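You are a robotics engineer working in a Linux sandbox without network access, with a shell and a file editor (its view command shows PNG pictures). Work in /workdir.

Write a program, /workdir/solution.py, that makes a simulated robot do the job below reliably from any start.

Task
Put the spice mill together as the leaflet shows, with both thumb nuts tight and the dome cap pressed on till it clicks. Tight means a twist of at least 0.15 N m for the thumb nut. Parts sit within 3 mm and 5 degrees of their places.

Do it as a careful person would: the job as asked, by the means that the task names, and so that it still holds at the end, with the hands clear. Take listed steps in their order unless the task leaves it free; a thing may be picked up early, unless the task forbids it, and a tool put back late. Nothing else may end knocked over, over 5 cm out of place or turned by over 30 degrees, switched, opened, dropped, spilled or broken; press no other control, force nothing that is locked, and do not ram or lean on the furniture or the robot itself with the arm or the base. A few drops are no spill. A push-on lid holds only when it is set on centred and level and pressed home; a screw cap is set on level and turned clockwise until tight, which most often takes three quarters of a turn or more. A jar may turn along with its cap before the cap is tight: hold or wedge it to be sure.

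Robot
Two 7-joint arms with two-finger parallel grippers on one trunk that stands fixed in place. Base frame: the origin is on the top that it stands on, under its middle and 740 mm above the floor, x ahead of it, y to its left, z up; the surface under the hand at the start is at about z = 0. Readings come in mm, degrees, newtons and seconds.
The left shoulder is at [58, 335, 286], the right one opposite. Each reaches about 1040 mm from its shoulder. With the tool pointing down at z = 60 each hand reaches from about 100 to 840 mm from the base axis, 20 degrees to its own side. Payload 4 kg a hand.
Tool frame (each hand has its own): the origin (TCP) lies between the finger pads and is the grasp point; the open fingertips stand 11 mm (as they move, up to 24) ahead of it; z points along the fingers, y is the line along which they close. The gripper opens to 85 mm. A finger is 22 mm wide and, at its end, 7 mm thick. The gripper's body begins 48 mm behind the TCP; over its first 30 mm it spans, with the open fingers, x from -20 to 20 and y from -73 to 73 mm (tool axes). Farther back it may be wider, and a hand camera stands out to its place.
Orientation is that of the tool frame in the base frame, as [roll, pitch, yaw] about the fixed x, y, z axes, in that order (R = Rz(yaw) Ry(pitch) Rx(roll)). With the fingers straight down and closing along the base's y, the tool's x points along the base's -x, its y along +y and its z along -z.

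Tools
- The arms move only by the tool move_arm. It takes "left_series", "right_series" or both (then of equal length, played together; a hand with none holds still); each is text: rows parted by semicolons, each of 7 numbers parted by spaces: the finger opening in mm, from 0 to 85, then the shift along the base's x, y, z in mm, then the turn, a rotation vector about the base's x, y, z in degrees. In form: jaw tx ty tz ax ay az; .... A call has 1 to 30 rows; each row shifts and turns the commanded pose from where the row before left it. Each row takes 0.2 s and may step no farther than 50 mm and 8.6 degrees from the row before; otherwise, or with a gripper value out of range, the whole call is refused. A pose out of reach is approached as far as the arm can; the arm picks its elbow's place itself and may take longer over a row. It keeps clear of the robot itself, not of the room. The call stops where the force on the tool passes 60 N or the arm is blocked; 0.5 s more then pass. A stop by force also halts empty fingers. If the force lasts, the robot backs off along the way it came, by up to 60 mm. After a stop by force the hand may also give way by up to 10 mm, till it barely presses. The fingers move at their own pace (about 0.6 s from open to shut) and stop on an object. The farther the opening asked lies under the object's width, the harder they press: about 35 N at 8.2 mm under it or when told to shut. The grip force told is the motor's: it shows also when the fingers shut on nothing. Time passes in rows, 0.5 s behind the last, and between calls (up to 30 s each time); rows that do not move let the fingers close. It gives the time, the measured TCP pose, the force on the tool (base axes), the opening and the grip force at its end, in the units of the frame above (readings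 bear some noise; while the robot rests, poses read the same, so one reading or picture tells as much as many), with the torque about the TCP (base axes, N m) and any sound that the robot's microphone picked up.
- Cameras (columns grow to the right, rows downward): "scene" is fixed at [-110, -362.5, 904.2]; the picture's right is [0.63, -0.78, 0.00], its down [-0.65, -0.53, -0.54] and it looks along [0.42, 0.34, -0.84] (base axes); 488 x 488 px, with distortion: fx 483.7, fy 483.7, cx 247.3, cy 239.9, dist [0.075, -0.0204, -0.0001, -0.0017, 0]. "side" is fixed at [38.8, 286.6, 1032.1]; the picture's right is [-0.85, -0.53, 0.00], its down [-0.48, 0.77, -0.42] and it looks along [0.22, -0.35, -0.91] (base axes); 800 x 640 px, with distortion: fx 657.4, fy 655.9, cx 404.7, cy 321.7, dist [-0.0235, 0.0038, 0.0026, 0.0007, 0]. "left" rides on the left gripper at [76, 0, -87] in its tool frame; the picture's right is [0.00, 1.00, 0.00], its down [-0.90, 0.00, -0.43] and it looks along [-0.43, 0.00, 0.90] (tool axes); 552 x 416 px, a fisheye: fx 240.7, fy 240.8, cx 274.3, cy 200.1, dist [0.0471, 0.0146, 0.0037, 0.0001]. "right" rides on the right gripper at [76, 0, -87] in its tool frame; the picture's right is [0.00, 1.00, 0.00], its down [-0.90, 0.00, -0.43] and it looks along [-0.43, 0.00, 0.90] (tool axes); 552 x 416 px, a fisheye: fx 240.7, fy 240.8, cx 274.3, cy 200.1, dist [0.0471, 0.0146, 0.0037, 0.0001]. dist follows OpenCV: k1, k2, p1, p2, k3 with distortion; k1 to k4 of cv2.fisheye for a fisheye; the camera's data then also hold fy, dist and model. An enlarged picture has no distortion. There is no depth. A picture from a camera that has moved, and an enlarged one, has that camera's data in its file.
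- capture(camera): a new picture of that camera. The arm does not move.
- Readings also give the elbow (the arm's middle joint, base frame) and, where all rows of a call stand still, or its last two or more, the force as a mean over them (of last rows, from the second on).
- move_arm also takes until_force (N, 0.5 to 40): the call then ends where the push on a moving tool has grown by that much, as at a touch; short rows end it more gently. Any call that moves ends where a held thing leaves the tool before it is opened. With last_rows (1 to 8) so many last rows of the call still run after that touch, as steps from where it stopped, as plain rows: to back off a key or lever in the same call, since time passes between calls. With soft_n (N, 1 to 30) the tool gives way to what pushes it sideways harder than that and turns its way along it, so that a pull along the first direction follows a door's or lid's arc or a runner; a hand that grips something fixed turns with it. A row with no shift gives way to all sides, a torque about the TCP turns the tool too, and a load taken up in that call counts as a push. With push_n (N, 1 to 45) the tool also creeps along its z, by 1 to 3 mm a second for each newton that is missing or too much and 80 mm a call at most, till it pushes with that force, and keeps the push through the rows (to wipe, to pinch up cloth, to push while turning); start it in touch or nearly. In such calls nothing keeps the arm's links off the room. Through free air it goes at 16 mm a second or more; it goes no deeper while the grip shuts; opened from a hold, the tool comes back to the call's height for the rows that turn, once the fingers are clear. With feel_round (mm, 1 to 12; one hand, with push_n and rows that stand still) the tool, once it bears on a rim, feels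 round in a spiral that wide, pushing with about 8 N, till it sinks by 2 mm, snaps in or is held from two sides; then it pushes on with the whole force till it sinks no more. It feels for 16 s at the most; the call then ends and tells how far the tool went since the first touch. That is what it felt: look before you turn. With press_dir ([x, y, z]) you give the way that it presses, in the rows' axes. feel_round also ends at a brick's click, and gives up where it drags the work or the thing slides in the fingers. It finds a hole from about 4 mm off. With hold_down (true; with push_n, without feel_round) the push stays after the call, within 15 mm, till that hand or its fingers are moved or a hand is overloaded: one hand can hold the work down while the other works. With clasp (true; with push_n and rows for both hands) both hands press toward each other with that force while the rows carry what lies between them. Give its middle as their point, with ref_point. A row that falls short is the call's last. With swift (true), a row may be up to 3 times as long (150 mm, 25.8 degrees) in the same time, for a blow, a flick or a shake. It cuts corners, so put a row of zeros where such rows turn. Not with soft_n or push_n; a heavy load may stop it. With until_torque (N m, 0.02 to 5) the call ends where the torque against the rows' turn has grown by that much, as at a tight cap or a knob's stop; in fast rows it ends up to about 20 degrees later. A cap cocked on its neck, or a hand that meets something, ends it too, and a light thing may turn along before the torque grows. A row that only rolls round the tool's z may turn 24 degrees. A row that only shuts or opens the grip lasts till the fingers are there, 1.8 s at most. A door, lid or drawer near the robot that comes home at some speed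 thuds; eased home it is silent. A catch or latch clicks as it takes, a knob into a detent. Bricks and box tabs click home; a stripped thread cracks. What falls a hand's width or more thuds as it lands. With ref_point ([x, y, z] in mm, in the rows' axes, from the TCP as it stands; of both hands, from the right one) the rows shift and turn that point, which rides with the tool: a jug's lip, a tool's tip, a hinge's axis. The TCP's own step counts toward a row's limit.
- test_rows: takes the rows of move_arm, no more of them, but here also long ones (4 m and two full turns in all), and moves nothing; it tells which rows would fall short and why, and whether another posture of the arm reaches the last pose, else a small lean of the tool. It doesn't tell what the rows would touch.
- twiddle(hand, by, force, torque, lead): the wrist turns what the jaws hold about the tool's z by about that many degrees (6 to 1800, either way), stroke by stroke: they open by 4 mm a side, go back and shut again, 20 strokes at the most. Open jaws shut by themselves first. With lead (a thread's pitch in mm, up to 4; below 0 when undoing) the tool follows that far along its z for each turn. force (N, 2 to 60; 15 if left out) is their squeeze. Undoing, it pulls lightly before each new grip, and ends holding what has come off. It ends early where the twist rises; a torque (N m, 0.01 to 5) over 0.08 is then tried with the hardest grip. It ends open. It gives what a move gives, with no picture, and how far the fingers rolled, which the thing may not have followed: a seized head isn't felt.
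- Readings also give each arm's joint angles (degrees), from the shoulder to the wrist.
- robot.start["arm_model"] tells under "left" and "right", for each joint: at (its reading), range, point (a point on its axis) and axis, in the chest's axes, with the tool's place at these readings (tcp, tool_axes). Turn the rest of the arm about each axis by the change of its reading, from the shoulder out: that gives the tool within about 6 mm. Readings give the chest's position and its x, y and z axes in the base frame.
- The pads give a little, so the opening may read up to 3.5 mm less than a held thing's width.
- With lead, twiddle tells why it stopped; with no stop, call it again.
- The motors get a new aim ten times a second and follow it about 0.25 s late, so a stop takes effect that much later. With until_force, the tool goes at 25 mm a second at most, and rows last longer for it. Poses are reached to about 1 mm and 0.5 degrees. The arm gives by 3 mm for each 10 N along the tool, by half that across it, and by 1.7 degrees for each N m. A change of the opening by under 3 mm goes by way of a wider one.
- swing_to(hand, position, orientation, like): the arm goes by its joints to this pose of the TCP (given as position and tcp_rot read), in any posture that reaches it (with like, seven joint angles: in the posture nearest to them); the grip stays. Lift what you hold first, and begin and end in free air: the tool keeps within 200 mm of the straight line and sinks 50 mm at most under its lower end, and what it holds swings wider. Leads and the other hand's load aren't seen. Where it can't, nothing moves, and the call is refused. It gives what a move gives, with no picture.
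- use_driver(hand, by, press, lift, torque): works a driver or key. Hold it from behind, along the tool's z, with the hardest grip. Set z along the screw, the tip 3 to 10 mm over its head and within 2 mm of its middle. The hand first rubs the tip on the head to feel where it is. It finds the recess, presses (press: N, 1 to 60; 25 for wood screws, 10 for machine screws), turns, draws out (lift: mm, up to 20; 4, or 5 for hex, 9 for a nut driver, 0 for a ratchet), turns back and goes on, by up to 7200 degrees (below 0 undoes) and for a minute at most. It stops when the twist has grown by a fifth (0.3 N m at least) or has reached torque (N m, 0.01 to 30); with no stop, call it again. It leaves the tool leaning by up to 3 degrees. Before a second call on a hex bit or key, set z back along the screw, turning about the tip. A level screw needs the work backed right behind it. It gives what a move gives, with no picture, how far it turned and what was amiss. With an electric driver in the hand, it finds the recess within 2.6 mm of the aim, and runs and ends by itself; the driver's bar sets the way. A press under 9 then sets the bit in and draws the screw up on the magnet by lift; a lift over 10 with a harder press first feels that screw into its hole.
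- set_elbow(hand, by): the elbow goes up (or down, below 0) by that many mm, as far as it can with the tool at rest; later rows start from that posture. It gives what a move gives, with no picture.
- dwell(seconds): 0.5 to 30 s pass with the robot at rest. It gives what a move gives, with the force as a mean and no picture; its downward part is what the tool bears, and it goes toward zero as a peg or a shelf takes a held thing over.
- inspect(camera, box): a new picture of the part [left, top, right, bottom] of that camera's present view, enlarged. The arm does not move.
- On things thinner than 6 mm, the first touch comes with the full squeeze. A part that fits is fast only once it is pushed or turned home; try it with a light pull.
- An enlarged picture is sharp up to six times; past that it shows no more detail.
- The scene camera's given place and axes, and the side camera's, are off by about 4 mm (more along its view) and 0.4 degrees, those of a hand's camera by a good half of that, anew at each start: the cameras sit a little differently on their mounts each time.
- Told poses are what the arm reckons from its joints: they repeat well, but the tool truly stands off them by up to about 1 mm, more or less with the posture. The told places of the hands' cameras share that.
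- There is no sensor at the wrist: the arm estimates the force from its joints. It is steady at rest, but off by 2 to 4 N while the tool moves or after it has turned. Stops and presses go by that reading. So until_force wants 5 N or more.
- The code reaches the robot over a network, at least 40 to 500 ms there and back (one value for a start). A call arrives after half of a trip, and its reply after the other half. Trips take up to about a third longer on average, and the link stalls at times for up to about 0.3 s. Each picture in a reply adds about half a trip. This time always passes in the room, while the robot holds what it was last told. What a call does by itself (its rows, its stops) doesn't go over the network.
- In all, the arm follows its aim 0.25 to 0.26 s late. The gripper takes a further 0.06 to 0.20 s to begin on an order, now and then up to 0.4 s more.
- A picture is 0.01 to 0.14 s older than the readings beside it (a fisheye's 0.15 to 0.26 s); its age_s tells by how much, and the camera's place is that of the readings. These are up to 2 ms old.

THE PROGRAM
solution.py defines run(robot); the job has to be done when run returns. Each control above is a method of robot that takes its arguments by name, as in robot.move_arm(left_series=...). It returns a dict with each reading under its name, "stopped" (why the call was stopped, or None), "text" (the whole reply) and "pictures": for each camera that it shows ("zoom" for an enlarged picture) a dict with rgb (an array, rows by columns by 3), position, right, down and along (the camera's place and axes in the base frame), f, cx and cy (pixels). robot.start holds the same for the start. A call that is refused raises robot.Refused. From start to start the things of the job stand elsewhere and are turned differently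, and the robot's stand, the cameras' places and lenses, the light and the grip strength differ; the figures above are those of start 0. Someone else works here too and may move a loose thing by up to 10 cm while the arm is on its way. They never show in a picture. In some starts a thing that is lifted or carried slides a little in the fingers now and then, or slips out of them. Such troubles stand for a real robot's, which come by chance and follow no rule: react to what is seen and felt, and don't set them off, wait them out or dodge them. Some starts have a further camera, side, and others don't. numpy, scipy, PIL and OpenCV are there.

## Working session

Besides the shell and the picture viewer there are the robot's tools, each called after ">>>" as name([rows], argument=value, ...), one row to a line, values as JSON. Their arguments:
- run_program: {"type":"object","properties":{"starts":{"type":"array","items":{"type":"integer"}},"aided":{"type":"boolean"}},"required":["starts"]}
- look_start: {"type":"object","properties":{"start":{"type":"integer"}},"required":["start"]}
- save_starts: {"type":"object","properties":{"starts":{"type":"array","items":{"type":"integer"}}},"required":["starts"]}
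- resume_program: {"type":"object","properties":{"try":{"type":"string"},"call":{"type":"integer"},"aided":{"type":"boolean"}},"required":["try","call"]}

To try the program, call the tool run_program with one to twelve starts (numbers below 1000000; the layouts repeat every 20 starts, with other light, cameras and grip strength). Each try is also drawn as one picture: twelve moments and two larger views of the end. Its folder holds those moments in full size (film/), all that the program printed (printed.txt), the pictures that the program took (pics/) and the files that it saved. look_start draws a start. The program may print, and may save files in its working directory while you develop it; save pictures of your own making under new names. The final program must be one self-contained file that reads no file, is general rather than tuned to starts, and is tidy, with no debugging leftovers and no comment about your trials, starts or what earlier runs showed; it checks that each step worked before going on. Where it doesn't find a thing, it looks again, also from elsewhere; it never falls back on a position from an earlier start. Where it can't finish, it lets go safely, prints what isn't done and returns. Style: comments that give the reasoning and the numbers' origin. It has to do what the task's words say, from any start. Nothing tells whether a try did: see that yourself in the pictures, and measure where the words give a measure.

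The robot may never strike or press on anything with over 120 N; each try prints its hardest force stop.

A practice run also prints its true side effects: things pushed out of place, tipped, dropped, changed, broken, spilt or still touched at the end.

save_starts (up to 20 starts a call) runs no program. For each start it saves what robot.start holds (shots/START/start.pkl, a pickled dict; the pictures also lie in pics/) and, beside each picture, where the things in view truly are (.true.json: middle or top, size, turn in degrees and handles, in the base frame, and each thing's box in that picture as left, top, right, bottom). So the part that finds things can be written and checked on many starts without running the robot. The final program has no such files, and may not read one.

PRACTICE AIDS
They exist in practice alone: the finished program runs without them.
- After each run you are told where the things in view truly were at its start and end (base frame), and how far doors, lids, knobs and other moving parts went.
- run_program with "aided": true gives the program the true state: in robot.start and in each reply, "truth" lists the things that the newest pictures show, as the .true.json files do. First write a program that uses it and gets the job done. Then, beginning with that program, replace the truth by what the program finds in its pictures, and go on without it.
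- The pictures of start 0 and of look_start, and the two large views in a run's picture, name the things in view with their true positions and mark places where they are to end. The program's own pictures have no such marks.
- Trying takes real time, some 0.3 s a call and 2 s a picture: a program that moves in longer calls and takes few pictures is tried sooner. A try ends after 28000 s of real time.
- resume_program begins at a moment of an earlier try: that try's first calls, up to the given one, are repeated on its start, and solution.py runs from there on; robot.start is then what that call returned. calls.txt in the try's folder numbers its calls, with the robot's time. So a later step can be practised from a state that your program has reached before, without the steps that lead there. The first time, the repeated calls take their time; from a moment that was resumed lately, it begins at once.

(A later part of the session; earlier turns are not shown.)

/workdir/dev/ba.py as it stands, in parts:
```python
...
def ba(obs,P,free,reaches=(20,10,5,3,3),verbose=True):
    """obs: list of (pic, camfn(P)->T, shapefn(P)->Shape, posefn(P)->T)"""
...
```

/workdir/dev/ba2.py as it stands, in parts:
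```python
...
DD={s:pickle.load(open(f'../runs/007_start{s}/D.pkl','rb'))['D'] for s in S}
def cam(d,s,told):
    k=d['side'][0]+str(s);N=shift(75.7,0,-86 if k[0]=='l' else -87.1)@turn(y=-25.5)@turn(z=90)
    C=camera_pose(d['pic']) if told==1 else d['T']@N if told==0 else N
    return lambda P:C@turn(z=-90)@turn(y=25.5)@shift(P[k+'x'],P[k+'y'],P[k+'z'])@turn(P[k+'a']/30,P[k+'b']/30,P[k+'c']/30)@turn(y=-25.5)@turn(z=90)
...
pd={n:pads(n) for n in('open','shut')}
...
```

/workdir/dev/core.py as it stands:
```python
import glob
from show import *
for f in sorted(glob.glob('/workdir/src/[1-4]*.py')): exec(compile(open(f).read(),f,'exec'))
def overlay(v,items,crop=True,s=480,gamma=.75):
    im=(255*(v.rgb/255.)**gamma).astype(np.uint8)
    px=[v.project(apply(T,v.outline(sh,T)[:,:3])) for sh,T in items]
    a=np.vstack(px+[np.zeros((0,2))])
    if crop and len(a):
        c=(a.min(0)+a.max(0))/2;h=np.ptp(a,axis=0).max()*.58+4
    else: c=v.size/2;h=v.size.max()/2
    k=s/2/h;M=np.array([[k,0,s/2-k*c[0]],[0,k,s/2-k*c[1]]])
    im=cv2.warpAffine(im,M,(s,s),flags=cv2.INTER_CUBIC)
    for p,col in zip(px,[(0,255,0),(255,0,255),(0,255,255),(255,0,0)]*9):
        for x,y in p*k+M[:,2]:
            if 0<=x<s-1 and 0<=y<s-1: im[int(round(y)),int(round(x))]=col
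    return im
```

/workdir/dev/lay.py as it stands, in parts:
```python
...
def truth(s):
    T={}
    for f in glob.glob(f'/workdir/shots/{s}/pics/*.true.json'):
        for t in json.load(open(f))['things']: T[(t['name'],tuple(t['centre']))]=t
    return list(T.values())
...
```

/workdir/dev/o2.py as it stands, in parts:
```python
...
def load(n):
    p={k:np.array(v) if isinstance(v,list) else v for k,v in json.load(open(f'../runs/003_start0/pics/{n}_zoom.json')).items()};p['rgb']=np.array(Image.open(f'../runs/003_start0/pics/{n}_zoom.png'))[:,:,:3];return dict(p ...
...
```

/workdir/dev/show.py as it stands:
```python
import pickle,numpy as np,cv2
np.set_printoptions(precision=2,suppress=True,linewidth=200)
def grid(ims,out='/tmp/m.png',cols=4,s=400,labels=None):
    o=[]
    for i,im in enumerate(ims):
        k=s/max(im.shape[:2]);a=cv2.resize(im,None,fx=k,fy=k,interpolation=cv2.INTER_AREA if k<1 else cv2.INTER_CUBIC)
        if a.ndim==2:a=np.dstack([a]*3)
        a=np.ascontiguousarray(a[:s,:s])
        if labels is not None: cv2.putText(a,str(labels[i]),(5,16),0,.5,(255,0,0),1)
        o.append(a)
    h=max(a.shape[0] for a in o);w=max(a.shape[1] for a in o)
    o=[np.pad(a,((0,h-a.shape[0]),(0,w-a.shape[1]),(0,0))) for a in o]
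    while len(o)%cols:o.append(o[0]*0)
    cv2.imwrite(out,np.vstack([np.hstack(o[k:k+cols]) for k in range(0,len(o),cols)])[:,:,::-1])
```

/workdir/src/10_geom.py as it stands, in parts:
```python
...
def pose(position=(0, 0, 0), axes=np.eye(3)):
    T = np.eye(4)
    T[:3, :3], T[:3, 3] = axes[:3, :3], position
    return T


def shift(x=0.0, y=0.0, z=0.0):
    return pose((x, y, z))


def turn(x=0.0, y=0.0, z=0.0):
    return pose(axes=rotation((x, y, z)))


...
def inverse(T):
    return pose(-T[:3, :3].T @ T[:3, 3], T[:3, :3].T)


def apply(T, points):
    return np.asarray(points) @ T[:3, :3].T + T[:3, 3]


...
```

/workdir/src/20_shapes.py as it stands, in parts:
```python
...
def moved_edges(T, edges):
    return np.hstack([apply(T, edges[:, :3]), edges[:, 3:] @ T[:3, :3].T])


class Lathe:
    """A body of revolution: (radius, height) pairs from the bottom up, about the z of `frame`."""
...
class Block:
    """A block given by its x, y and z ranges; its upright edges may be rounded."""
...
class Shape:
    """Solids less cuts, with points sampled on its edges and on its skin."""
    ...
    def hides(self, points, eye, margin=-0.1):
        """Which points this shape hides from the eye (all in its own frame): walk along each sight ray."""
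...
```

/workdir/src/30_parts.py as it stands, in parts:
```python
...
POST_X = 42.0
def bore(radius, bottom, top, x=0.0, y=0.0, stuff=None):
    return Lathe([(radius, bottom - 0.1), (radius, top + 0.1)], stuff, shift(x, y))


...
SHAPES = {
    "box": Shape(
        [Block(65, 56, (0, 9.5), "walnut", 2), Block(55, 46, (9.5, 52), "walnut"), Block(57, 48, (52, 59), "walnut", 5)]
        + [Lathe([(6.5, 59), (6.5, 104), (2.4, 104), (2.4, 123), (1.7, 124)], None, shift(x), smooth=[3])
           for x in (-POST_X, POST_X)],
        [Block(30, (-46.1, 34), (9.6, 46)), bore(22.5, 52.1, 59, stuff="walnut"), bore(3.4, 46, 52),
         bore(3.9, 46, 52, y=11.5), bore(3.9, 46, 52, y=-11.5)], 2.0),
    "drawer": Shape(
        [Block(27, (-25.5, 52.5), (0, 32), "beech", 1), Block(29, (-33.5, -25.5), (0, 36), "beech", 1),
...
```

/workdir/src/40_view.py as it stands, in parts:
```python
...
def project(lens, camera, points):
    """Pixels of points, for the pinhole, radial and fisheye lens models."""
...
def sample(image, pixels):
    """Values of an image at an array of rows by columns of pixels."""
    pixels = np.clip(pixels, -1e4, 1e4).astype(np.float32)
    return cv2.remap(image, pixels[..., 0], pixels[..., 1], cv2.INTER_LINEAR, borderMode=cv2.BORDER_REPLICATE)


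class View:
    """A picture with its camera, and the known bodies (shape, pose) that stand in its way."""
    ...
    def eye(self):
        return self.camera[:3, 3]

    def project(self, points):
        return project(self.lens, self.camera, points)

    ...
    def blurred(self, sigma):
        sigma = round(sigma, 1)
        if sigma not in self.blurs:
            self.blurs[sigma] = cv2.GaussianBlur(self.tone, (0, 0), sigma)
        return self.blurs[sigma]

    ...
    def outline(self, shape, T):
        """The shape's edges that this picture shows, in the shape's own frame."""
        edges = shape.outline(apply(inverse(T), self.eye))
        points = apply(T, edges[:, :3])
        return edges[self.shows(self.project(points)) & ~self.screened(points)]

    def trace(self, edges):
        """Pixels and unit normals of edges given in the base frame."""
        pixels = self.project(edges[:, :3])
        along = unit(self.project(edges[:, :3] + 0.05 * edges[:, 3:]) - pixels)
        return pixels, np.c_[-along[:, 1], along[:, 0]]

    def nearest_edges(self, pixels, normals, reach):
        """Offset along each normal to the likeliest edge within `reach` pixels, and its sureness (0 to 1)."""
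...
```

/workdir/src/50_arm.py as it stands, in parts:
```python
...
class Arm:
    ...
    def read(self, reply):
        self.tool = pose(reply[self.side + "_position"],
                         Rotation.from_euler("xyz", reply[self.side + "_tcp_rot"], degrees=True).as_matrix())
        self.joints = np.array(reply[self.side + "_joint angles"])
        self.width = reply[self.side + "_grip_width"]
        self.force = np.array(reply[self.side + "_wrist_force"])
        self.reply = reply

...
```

```bash
cd /workdir/dev; cat > ba3.py <<'E'
from ba2 import *
P=defaultdict(float,pickle.load(open('P1_0.pkl','rb')))
P.update(_fx=11,_y0shut=.75,_y1shut=5.6,_z0shut=-13.7,_z1shut=20.3,_y0open=43.7,_y1open=49.3,_z0open=-26.5,_z1open=7)
fo=[(d['pic'],cam(d,s,2),pd[d['name']],lambda P:np.eye(4)) for s in S for d in DD[s] if d['name'] in pd]
dims=[k for k in P if k.startswith(('_y0','_y1','_z0','_z1'))]
ims=ba(fo,P,dims,(8,6,4,3))
grid(ims[:2]+ims[9:11]+ims[18:20]+ims[-3:-1],cols=4,s=480)
Q=defaultdict(float,P)
for s in S:
    for h in'lr':
        print(h,s,np.array([P[h+str(s)+a]/(30 if a in'ab' else 1) for a in'xyzab']))
E
python3 ba3.py
```

```text
{'_y0shut': (0.92), '_y1shut': (5.63), '_z0shut': (-12.99), '_z1shut': (20.7), '_y0open': (44.13), '_y1open': (49.25), '_z0open': (-26.12), '_z1open': (7.72)}
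median px [0.44, 0.5, 0.51, 0.14, 0.22, 0.22, 2.5, 1.22, 0.85, 0.48, 0.78, 0.8, 1.76, 1.71, 1.91, 1.21, 0.53, 2.31, 0.39, 1.15, 1.09, 0.75, 1.89, 1.95, 1.04, 1.04, 2.46, 0.95, 1.65, 1.96, 0.18, 1.53, 1.53, 0.63, 0.42, 2.7]
l 0 [-1.49  1.04 -3.18  0.05 -0.04]
r 0 [-2.31 -0.74  1.31  0.1  -0.04]
l 2 [ 0.98  0.53 -0.58 -0.13  0.02]
r 2 [ 1.94 -0.35 -3.64 -0.19  0.04]
l 4 [-0.37  0.75  3.55 -0.31  0.3 ]
r 4 [-1.68  2.01  2.76  0.02  0.01]
l 7 [-1.57  0.65 -3.17  0.02  0.27]
r 7 [-0.3  -0.09  2.24  0.21 -0.13]
l 8 [ 1.51 -0.1  -4.19  0.07  0.05]
r 8 [-1.19 -2.06  0.95 -0.16  0.02]
l 17 [-1.33 -0.24 -0.04 -0.01 -0.14]
r 17 [-0.67  0.39  1.84  0.23  0.09]
```

View /tmp/m.png

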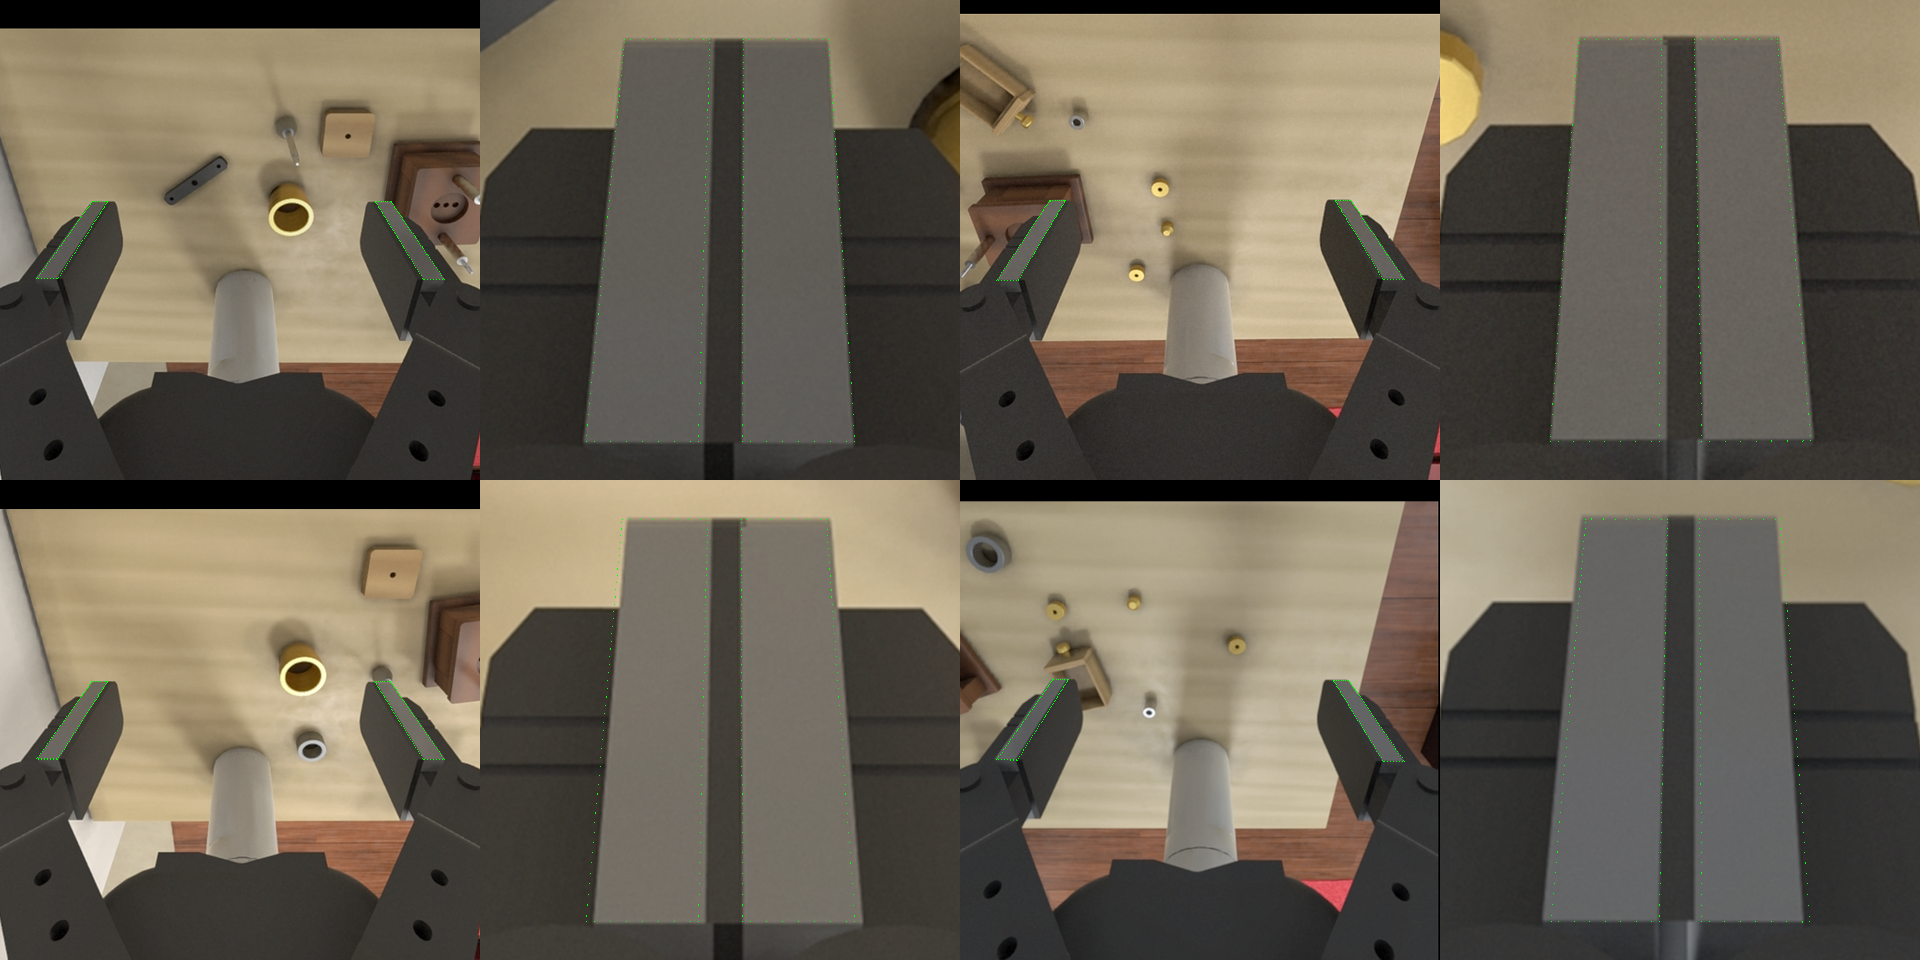

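```bash
cd /workdir/dev; cat > ba3.py <<'E'
from ba2 import *
P=defaultdict(float,pickle.load(open('P1_0.pkl','rb')))
P.update(_fx=11,_y0shut=.92,_y1shut=5.63,_z0shut=-13,_z1shut=20.7,_y0open=44.13,_y1open=49.25,_z0open=-26.12,_z1open=7.72)
def pad(n,g): return lambda P:Shape([Block((P['_fx']-.01,P['_fx']),(g*P['_y0'+n],g*P['_y1'+n]),(P['_z0'+n],P['_z1'+n]))],spacing=.7)
pp={(n,g):pad(n,g) for n in pd for g in(1,-1)}
fo=[(d['pic'],cam(d,s,2),pp[d['name'],g],(lambda k,g:lambda P:shift(y=g*P[k]))('g'+d['name']+d['side'][0]+str(s),g)) for s in S for i,d in enumerate(DD[s]) if d['name'] in pd and DD[s][i+1]['name']!=d['name'] for g in(1,-1)]
dims=[k for k in P if k.startswith(('_y0','_y1','_z0','_z1'))]
K=[h+str(s) for s in S for h in'lr'];gaps=['gshut'+k for k in K]
ba(fo,P,dims+gaps+[k+'c' for k in K],(6,4,3))
Q=defaultdict(float,P)
ims=ba(fo,Q,gaps+[k+a for k in K for a in'xyzabc'],(6,4,3,3,3),False)
ba(fo,Q,dims,(3,))
for k in K:
    d=dict(side=k[0]);f=cam(d,int(k[1:]),2);E=f(Q)@inverse(f(P))
    print(k,np.array([(Q[k+a]-P[k+a])/(30 if a in'abc' else 1) for a in'xyzabc']),apply(E,[0,0,15])-[0,0,15],apply(E,[60,0,90])-[60,0,90],round(Q[k+'c']/30,2))
E
python3 ba3.py
```

```text
{'_y0shut': (0.92), '_y1shut': (5.65), '_z0shut': (-12.98), '_z1shut': (20.72), '_y0open': (44.24), '_y1open': (49.37), '_z0open': (-26.04), '_z1open': (7.84), 'gshutl0': (0.02), 'gshutr0': (0.0), 'gshutl2': (0.07), 'gshutr2': (0.03), 'gshutl4': (-0.13), 'gshutr4': (0.02), 'gshutl7': (-0.14), 'gshutr7': (0.02), 'gshutl8': (0.03), 'gshutr8': (0.05), 'gshutl17': (0.01), 'gshutr17': (0.04), 'l0c': (-1.51), 'r0c': (-0.27), 'l2c': (-4.25), 'r2c': (1.26), 'l4c': (-8.31), 'r4c': (7.58), 'l7c': (3.45), 'r7c': (4.7), 'l8c': (-7.14), 'r8c': (-5.05), 'l17c': (3.09), 'r17c': (-7.87)}
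median px [0.23, 0.62, 0.11, 0.21, 0.42, 0.31, 0.25, 0.17, 2.48, 2.14, 0.89, 0.32, 0.13, 0.08, 0.43, 0.27, 0.45, 0.55, 0.35, 0.74, 0.45, 0.21, 0.36, 0.37, 0.33, 0.14, 0.19, 0.3, 0.55, 0.23, 0.28, 0.24, 0.17, 0.14, 0.31, 0.45, 0.23, 0.98, 0.22, 0.5, 0.95, 0.14, 0.22, 0.14, 0.77, 0.24, 0.24, 0.41]
{'_y0shut': (0.92), '_y1shut': (5.65), '_z0shut': (-12.99), '_z1shut': (20.75), '_y0open': (44.24), '_y1open': (49.37), '_z0open': (-26.0), '_z1open': (7.87)}
median px [0.06, 0.14, 0.16, 0.15, 0.07, 0.1, 0.15, 0.1, 0.08, 0.09, 1.22, 0.99, 0.08, 0.06, 0.32, 0.15, 0.35, 0.17, 0.2, 0.18, 0.13, 0.16, 0.2, 0.12, 0.12, 0.08, 0.13, 0.17, 0.27, 0.2, 0.11, 0.13, 0.15, 0.12, 0.12, 0.33, 0.15, 0.18, 0.11, 0.29, 0.09, 0.13, 0.1, 0.11, 0.2, 0.18, 0.13, 0.14]
l0 [-0.25 -0.02  0.25  0.05  0.06 -0.08] [-0.14 -0.    0.33] [-0.06 -0.15  0.27] -0.13
r0 [ 0.14 -0.07 -0.11 -0.03  0.01 -0.03] [ 0.16  0.01 -0.09] [ 0.18  0.02 -0.11] -0.04
l2 [ 0.01  0.78  0.16  0.1  -0.07 -0.1 ] [-0.12  0.74  0.07] [-0.21  0.5   0.14] -0.24
r2 [ 0.06  0.    0.04 -0.   -0.08  0.  ] [-0.08  0.   -0.07] [-0.18  0.01  0.01] 0.05
l4 [ 0.03 -0.    0.4   0.1  -0.06 -0.13] [-0.08 -0.01  0.31] [-0.16 -0.28  0.38] -0.4
r4 [ 0.14 -0.45 -0.07 -0.14 -0.06 -0.2 ] [ 0.04  0.05 -0.14] [-0.04  0.02 -0.08] 0.05
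l7 [ 0.28 -0.28  0.24 -0.06 -0.17 -0.16] [-0.03  0.03  0.02] [-0.25 -0.06  0.2 ] -0.04
r7 [ 0.23 -0.31  0.95 -0.13 -0.1  -0.1 ] [0.05 0.05 0.81] [-0.09  0.11  0.92] 0.05
l8 [ 0.24  0.31  0.58  0.11 -0.21  0.11] [-0.15 -0.04  0.29] [-0.43 -0.07  0.52] -0.13
r8 [-0.15 -0.15  0.19  0.02 -0.07 -0.18] [-0.27  0.04  0.1 ] [-0.35 -0.18  0.18] -0.35
l17 [ 0.4  -0.26  0.4  -0.01 -0.17 -0.22] [0.09 0.04 0.18] [-0.13 -0.18  0.36] -0.12
r17 [-0.1   0.48  0.35  0.12 -0.09  0.27] [-0.26 -0.07  0.23] [-0.38  0.05  0.32] 0.0
```

```bash
cd /workdir/dev; python3 - <<'E'
from show import *
ims=[]
for s in(2,4,7):
    ims+=[d['pic']['rgb'] for d in pickle.load(open(f'../runs/007_start{s}/D.pkl','rb'))['D'] if d['name']=='survey']
grid(ims,cols=4,s=490)
E
```

```text
(no output)
```

View /tmp/m.png

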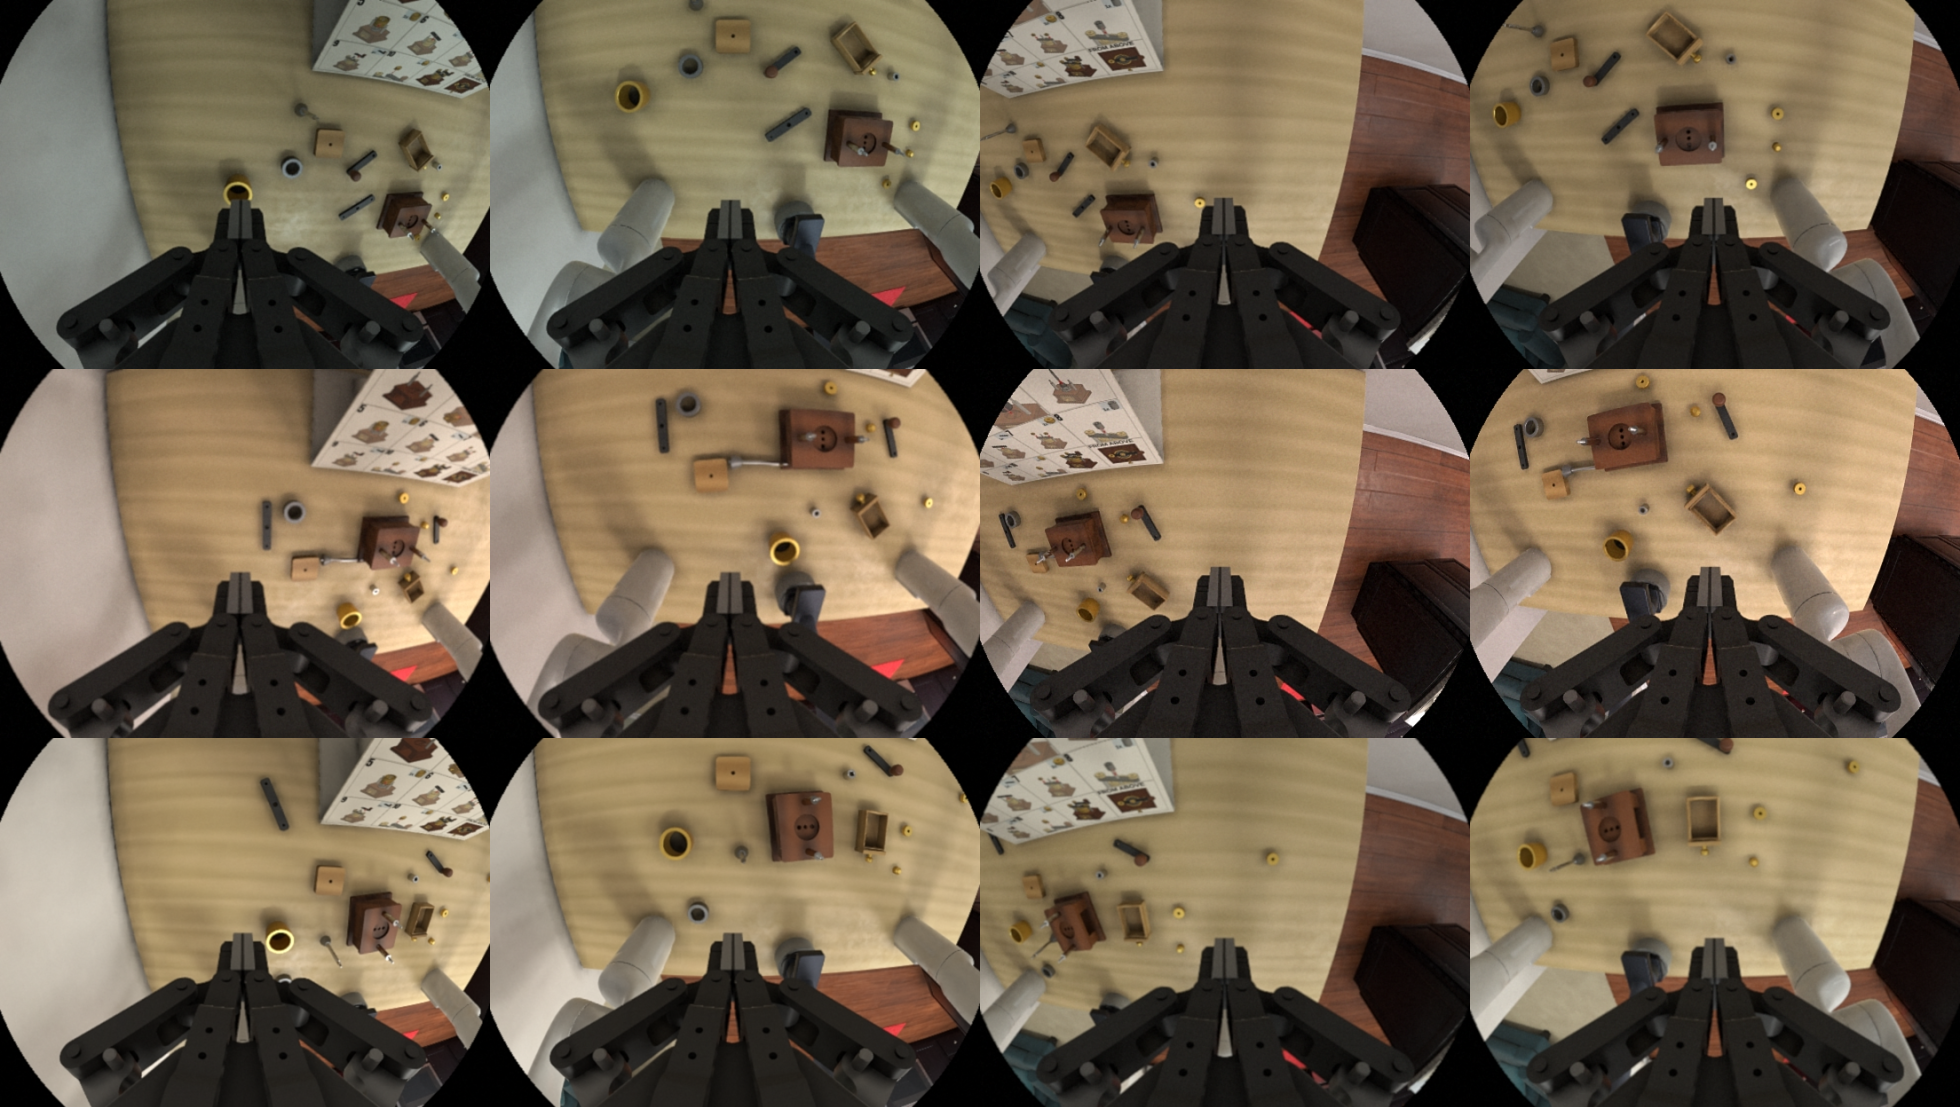

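```bash
cd /workdir; python3 - <<'E'
s=open('src/30_parts.py').read()
a=s.index('    "box": Shape(');b=s.index('    "drawer"')
s=s[:a]+'''    "box": Shape(
        [Block(65, 56, (0, 8.5), "walnut", 2), Block(55, 46, (12, 52), "walnut"), Block(57, 48, (52, 59), "walnut", 5)]
        + [Lathe([(6, 59), (6, 104.7), (2.4, 104.7), (2.4, 123), (1.7, 124)], None, shift(x), smooth=[3])
           for x in (-POST_X, POST_X)],
        [Block(30, (-46.1, 34), (11, 46.3)), bore(22.6, 52.1, 59, stuff="walnut"), bore(3.5, 46, 52),
         bore(4, 46, 52, y=11.5), bore(4, 46, 52, y=-11.5)], 2.0),
'''+s[b:]
open('src/30_parts.py','w').write(s)
s=open('src/40_view.py').read()
s+='''def fit(sights, T, frame, spread, reach):
    """Refine a pose by laying shapes' outlines on the edges in pictures; `sights` holds (view, shape) pairs.

    The pose may shift along and turn about the axes of `frame` by about `spread` (three mm, three degrees).
    Edges are sought `reach` mm away at first, then ever nearer. Also gives the share of the outline that was found.
    """
    def moved(x):
        return frame @ shift(*x[:3]) @ turn(*x[3:]) @ inverse(frame) @ T

    x, stiffness = np.zeros(6), np.diag(1 / np.maximum(spread, 1e-3) ** 2)
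    scales = [view.scale(apply(T, shape.centre)) for view, shape in sights]
    for stage, share in enumerate((1, 0.7, 0.5, 0.3, 0.15, 0, 0)):
        if stage % 3 == 0:
            outlines = [view.outline(shape, moved(x)) for view, shape in sights]
        rows = []
        for (view, _), edges, scale in zip(sights, outlines, scales):
            if len(edges) < 12:
                return T, 0.0
            near = max(reach * share, 0.6, 3 / scale)
            pixels, normals = view.trace(moved_edges(moved(x), edges))
            offsets, sure = view.nearest_edges(pixels, normals, near * scale)
            slopes = [((view.project(apply(moved(x + dx), edges[:, :3])) - pixels) * normals).sum(1) / scale / 0.01
                      for dx in 0.01 * np.eye(6)]
            rows.append(np.c_[offsets / scale, sure, np.full(len(sure), near), np.transpose(slopes)])
        rows = np.vstack(rows)
        (offsets, sure, near), slopes, step = rows[:, :3].T, rows[:, 3:], np.zeros(6)
        for _ in range(5):
            agree = sure / (1 + ((offsets - slopes @ step) / (0.6 * near)) ** 2) ** 2
            # Errors along an outline hang together, so all of it counts as 20 independent points.
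            weighted = slopes.T * agree * 20 / len(rows) / (0.3 * near) ** 2
            step = np.linalg.solve(weighted @ slopes + stiffness, weighted @ offsets - stiffness @ x)
        x = x + step
    return moved(x), float(np.mean(sure * (np.abs(offsets) < 0.7 * near)))


'''
open('src/40_view.py','w').write(s)
E
cd dev; cat > t1.py <<'E'
from core import *
import time
NAMES={'wooden mill box':'box','little mill drawer':'drawer','grinding ring':'ring','grinding spindle':'spindle','brass hopper':'hopper','bearing bridge':'bridge','steel collar':'collar','mill crank':'crank','thumb nut':'nut','dome cap':'cap','spindle holder':'holder'}
S=(0,2,4,7,8,17)
DD={s:pickle.load(open(f'../runs/007_start{s}/D.pkl','rb')) for s in S}
PP=pickle.load(open('P1_0.pkl','rb'))
def view(d,s):
    k=d['side'][0]+str(s);P=PP
    return View(d['pic'],d['T']@shift(75.7,0,-86 if k[0]=='l' else -87.1)@shift(P[k+'x'],P[k+'y'],P[k+'z'])@turn(P[k+'a']/30,P[k+'b']/30,0)@turn(y=-25.5)@turn(z=90))
def tpose(t):
    T=shift(*t['centre'][:2])@turn(z=t['yaw']);return T@shift(-33) if 'crank' in t['name'] else T
if __name__=='__main__':
    ims=[];lab=[];C={}
    for s in S:
        for d in DD[s]['D']:
            if d['name']=='survey': tab=np.median(View(d['pic']).tone[40:200,180:380].reshape(-1,3),0)
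            if d['name'] in SHAPES and d['truth']['tilt']<5:
                v=view(d,s);sh=SHAPES[d['name']];T0=tpose(d['truth']);t0=time.time()
                T,q=fit([(v,sh)],T0,pose(T0[:3,3]),[5,5,0,0,0,3],3)
                if s in(2,7): ims.append(overlay(v,[(sh,T)],s=310));lab.append(f"{d['name']} {q:.2f} {time.time()-t0:.2f}s")
                vis=~sh.hides(sh.skin,apply(inverse(T),v.eye));col=sample(v.blurred(1.5),v.project(apply(T,sh.skin))[None])[0]
                loc=np.median(v.tone.reshape(-1,3),0);C.setdefault(('table',''),[]).append((loc-tab)[None]);C.setdefault(('tab',''),[]).append((tab)[None])
                for st in set(sh.stuff)-{''}: C.setdefault((st,d['name']),[]).append(col[vis&(sh.stuff==st)]-[loc[0],tab[1],tab[2]])
                C.setdefault(('q',d['name']),[]).append(np.array([[q,*(T-T0)[:2,3]]]))
    for k in sorted(C): print(*k,*np.percentile(np.vstack(C[k]),[10,50,90],axis=0).T)
    grid(ims,cols=6,s=310,labels=lab)
E
python3 t1.py
```

```text
beech drawer [-0.96 -0.49 -0.18] [0.08 0.14 0.2 ] [-0.17 -0.1  -0.03]
beech holder [-0.71 -0.14 -0.02] [0.1  0.13 0.18] [-0.14 -0.07 -0.03]
black bridge [-1.15 -0.73 -0.55] [-0.2  -0.17 -0.03] [0.07 0.25 0.27]
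black crank [-1.29 -0.81 -0.42] [-0.2  -0.12 -0.02] [0.07 0.2  0.27]
brass cap [-0.64 -0.37 -0.03] [0.08 0.17 0.25] [-0.53 -0.41 -0.2 ]
brass drawer [-0.65 -0.35 -0.13] [0.09 0.14 0.26] [-0.53 -0.3  -0.15]
brass hopper [-1.54 -0.8  -0.11] [0.02 0.18 0.29] [-0.61 -0.35  0.01]
brass nut [-0.72 -0.25  0.02] [0.06 0.12 0.26] [-0.53 -0.38 -0.19]
q box [0.82 0.85 0.92] [-1.5  -0.54  1.13] [-0.51  0.01  1.27]
q bridge [0.86 0.97 0.99] [-0.3   0.19  0.64] [-0.04  0.13  0.51]
q cap [0.9  0.92 0.96] [-1.08 -0.68  0.32] [-0.97  0.22  0.79]
q collar [0.75 0.78 0.8 ] [-0.47 -0.23  0.8 ] [-0.6  -0.2   0.25]
q crank [0.56 0.84 0.87] [-1.21 -0.16  0.49] [-0.45  0.26  0.58]
q drawer [0.62 0.68 0.73] [-0.49 -0.06  0.42] [-0.48 -0.13  0.84]
q holder [0.85 0.87 0.92] [-0.8  -0.4   0.19] [-0.53 -0.04  0.47]
q hopper [0.91 0.93 0.95] [-0.24  0.5   1.39] [-0.99 -0.44  0.49]
q nut [0.88 0.91 0.97] [-0.67  0.    1.17] [-0.67  0.04  0.92]
q ring [0.78 0.87 0.92] [-0.99 -0.49  1.6 ] [-0.82 -0.03  0.59]
q spindle [0.84 0.86 0.91] [-0.39 -0.25  0.89] [-0.42  0.16  0.87]
steel collar [-0.64 -0.26 -0.02] [-0.14  0.    0.03] [-0.03  0.01  0.23]
steel ring [-1.38 -0.64 -0.08] [-0.19 -0.03  0.01] [0.01 0.07 0.28]
steel spindle [-0.65 -0.5  -0.24] [-0.09 -0.03 -0.01] [0.02 0.05 0.13]
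tab  [4.71 4.86 5.02] [0.09 0.2  0.31] [-0.31 -0.29 -0.23]
table  [-0.09  0.05  0.15] [-0.02 -0.    0.01] [-0.01  0.    0.02]
walnut box [-1.12 -0.59 -0.32] [0.18 0.31 0.43] [-0.04  0.04  0.11]
walnut crank [-1.04 -0.67 -0.15] [-0.12  0.22  0.38] [-0.06  0.03  0.22]
```

View /tmp/m.png

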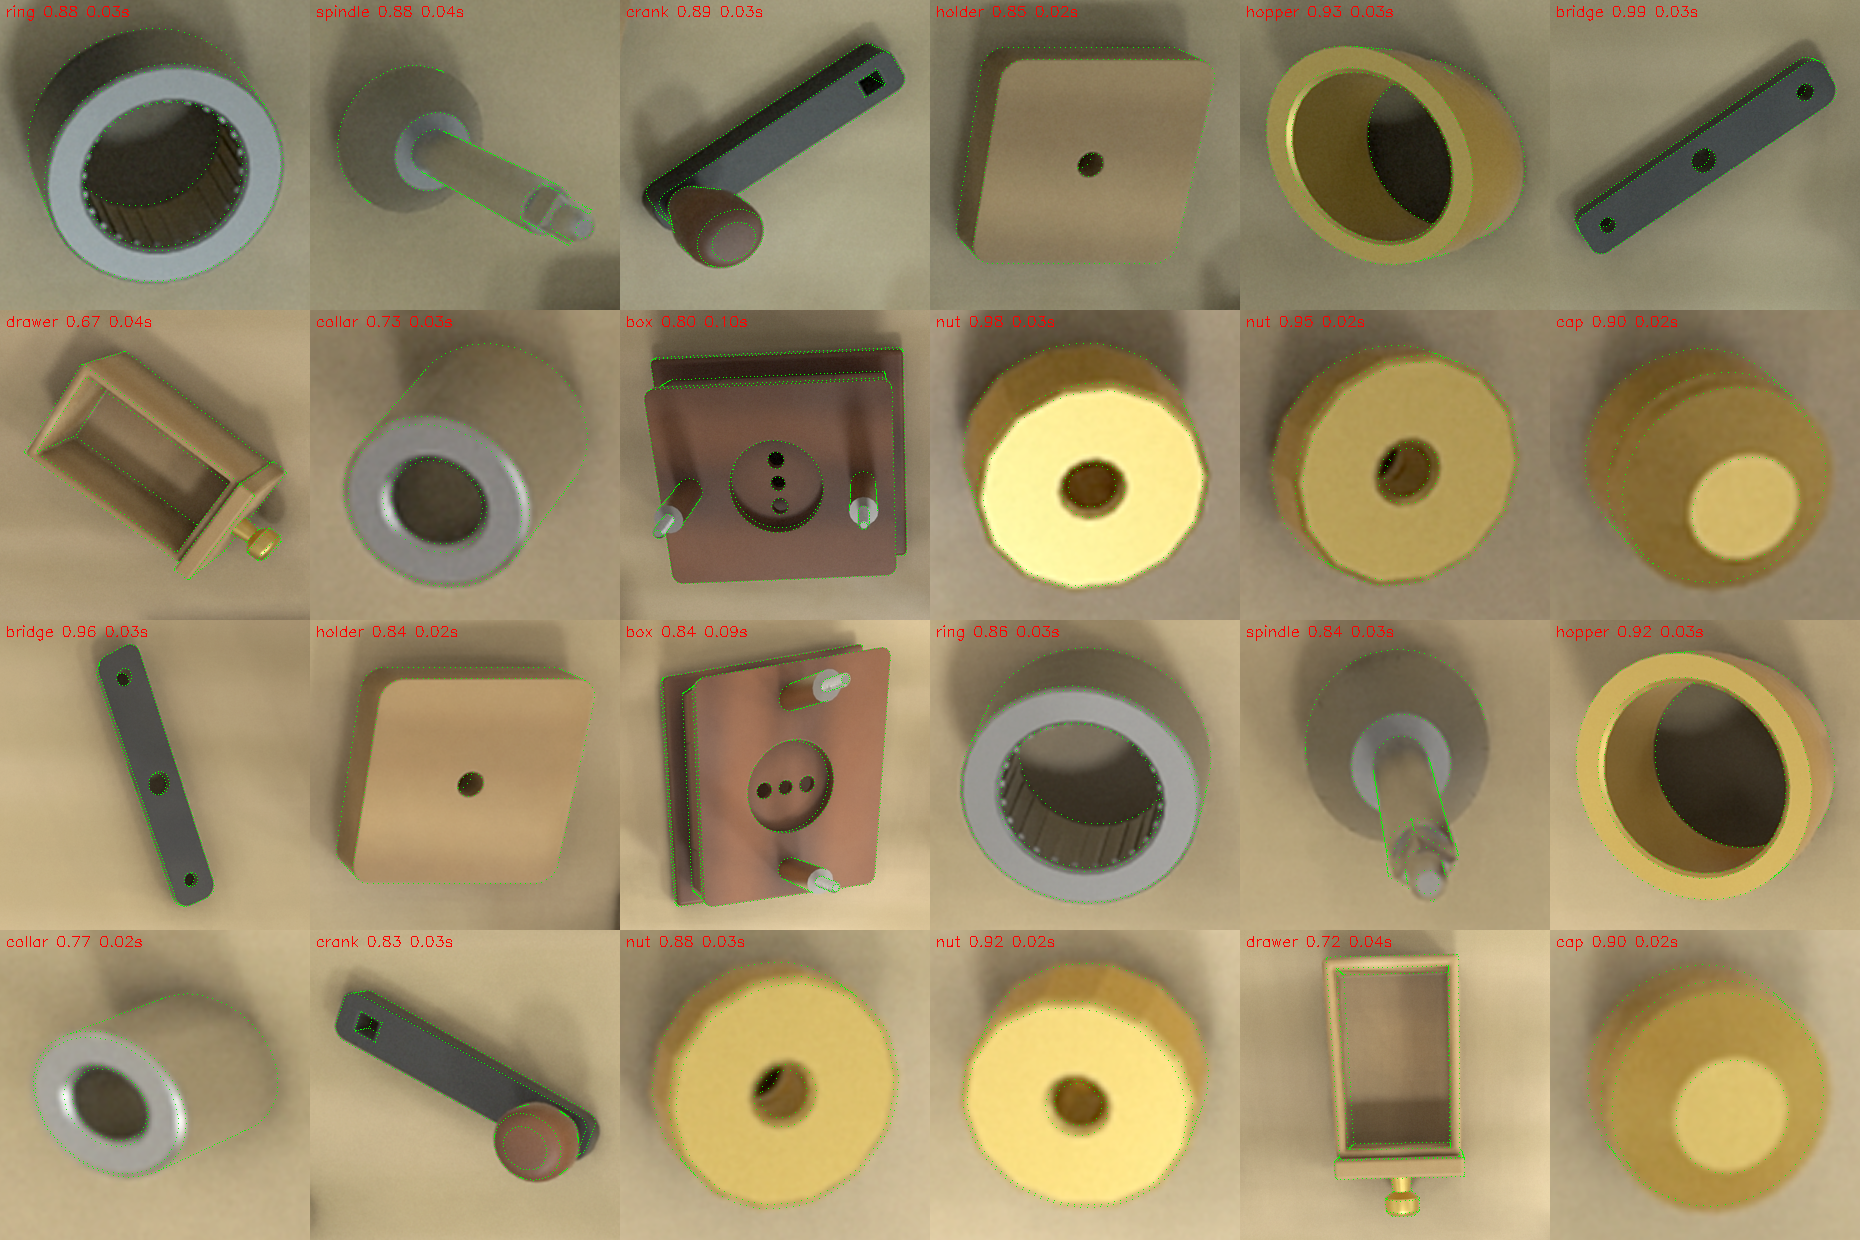

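```bash
cd /workdir/dev; cat > t2.py <<'E'
from t1 import *
TR=Shape([Lathe([(45,0),(45,60)]),Block((-115,75),30,(120,130)),Lathe([(16,130),(16,600)])],spacing=3)
CO=Shape([Lathe([(47,0),(47,285)],None,shift(60,g*330)) for g in(1,-1)],spacing=3)
ims=[]
for s,c in((0,'side'),(2,'side'),(3,'scene'),(14,'scene'),(4,'scene'),(1,'scene'),(7,'scene')):
    p=pickle.load(open(f'../shots/{s}/start.pkl','rb'))['pictures'][c];v=View(p)
    ims.append(overlay(v,[(TR,np.eye(4)),(CO,np.eye(4))],crop=False,s=470))
d=[d for d in DD[2]['D'] if d['name']=='survey'][1]
ims.append(overlay(view(d,2),[(TR,np.eye(4)),(CO,np.eye(4))],crop=False,s=470))
grid(ims,s=470)
E
python3 t2.py
```

```text
(no output)
```

View /tmp/m.png

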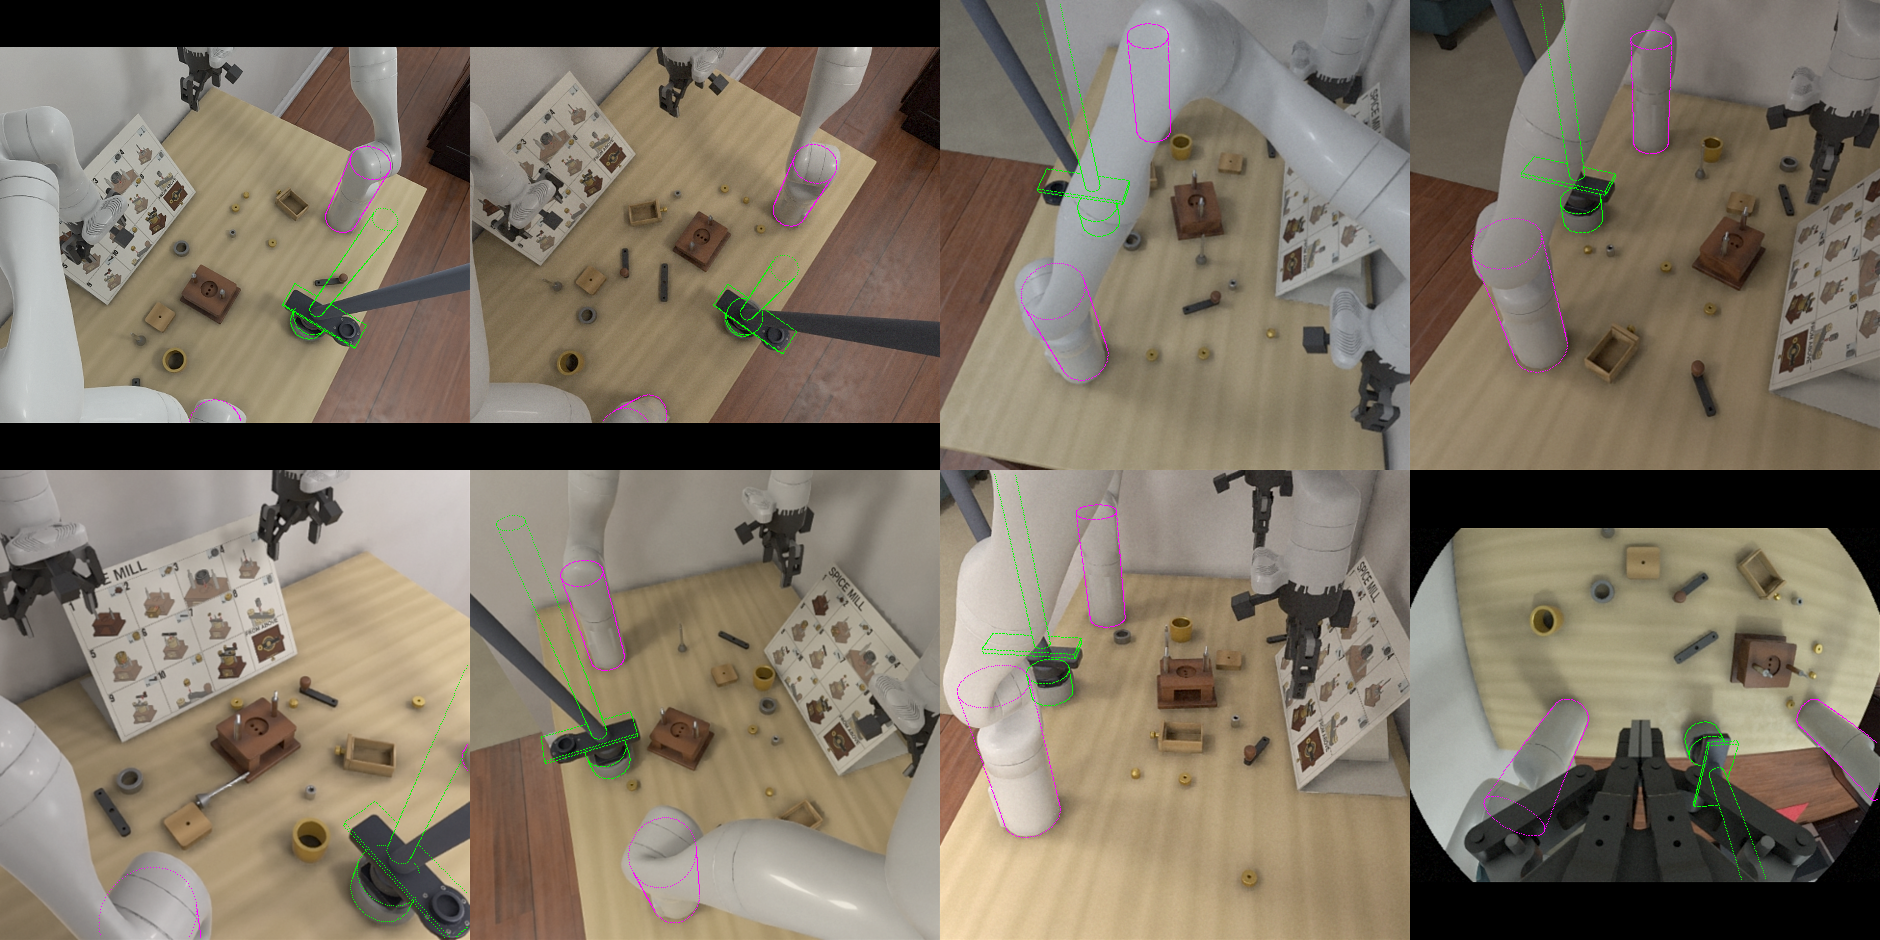

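```bash
cd /workdir/dev; cat > t2.py <<'E'
from t1 import *
from lay import truth
TR=Shape([Lathe([(47,0),(47,50),(36,50),(36,95)]),Block((-115,62),32,(95,112))],spacing=3)
PO=Shape([Lathe([(17,0),(17,300)],None,shift(0,0,112)@turn(y=-19))],spacing=3)
LE=Shape([Block((0,325),210,(-4,0))],spacing=6)
ims=[]
for s,c in((0,'side'),(4,'scene'),(1,'scene'),(7,'scene')):
    p=pickle.load(open(f'../shots/{s}/start.pkl','rb'))['pictures'][c];v=View(p)
    ims.append(overlay(v,[(TR,np.eye(4)),(PO,np.eye(4))],s=470))
LP=lambda s:[shift(*t['centre'][:2])@turn(z=t['yaw']+90)@shift(-96.5,0,2)@turn(y=-54) for t in truth(s) if t['name']=='leaflet'][0]
for s,c in((4,'scene'),(7,'scene')):
    p=pickle.load(open(f'../shots/{s}/start.pkl','rb'))['pictures'][c];v=View(p)
    ims.append(overlay(v,[(LE,LP(s))],s=470))
for s,i in((2,0),(7,2)):
    d=[d for d in DD[s]['D'] if d['name']=='survey'][i]
    ims.append(overlay(view(d,s),[(LE,LP(s))],s=470))
grid(ims,s=470)
E
python3 t2.py
```

```text
(no output)
```

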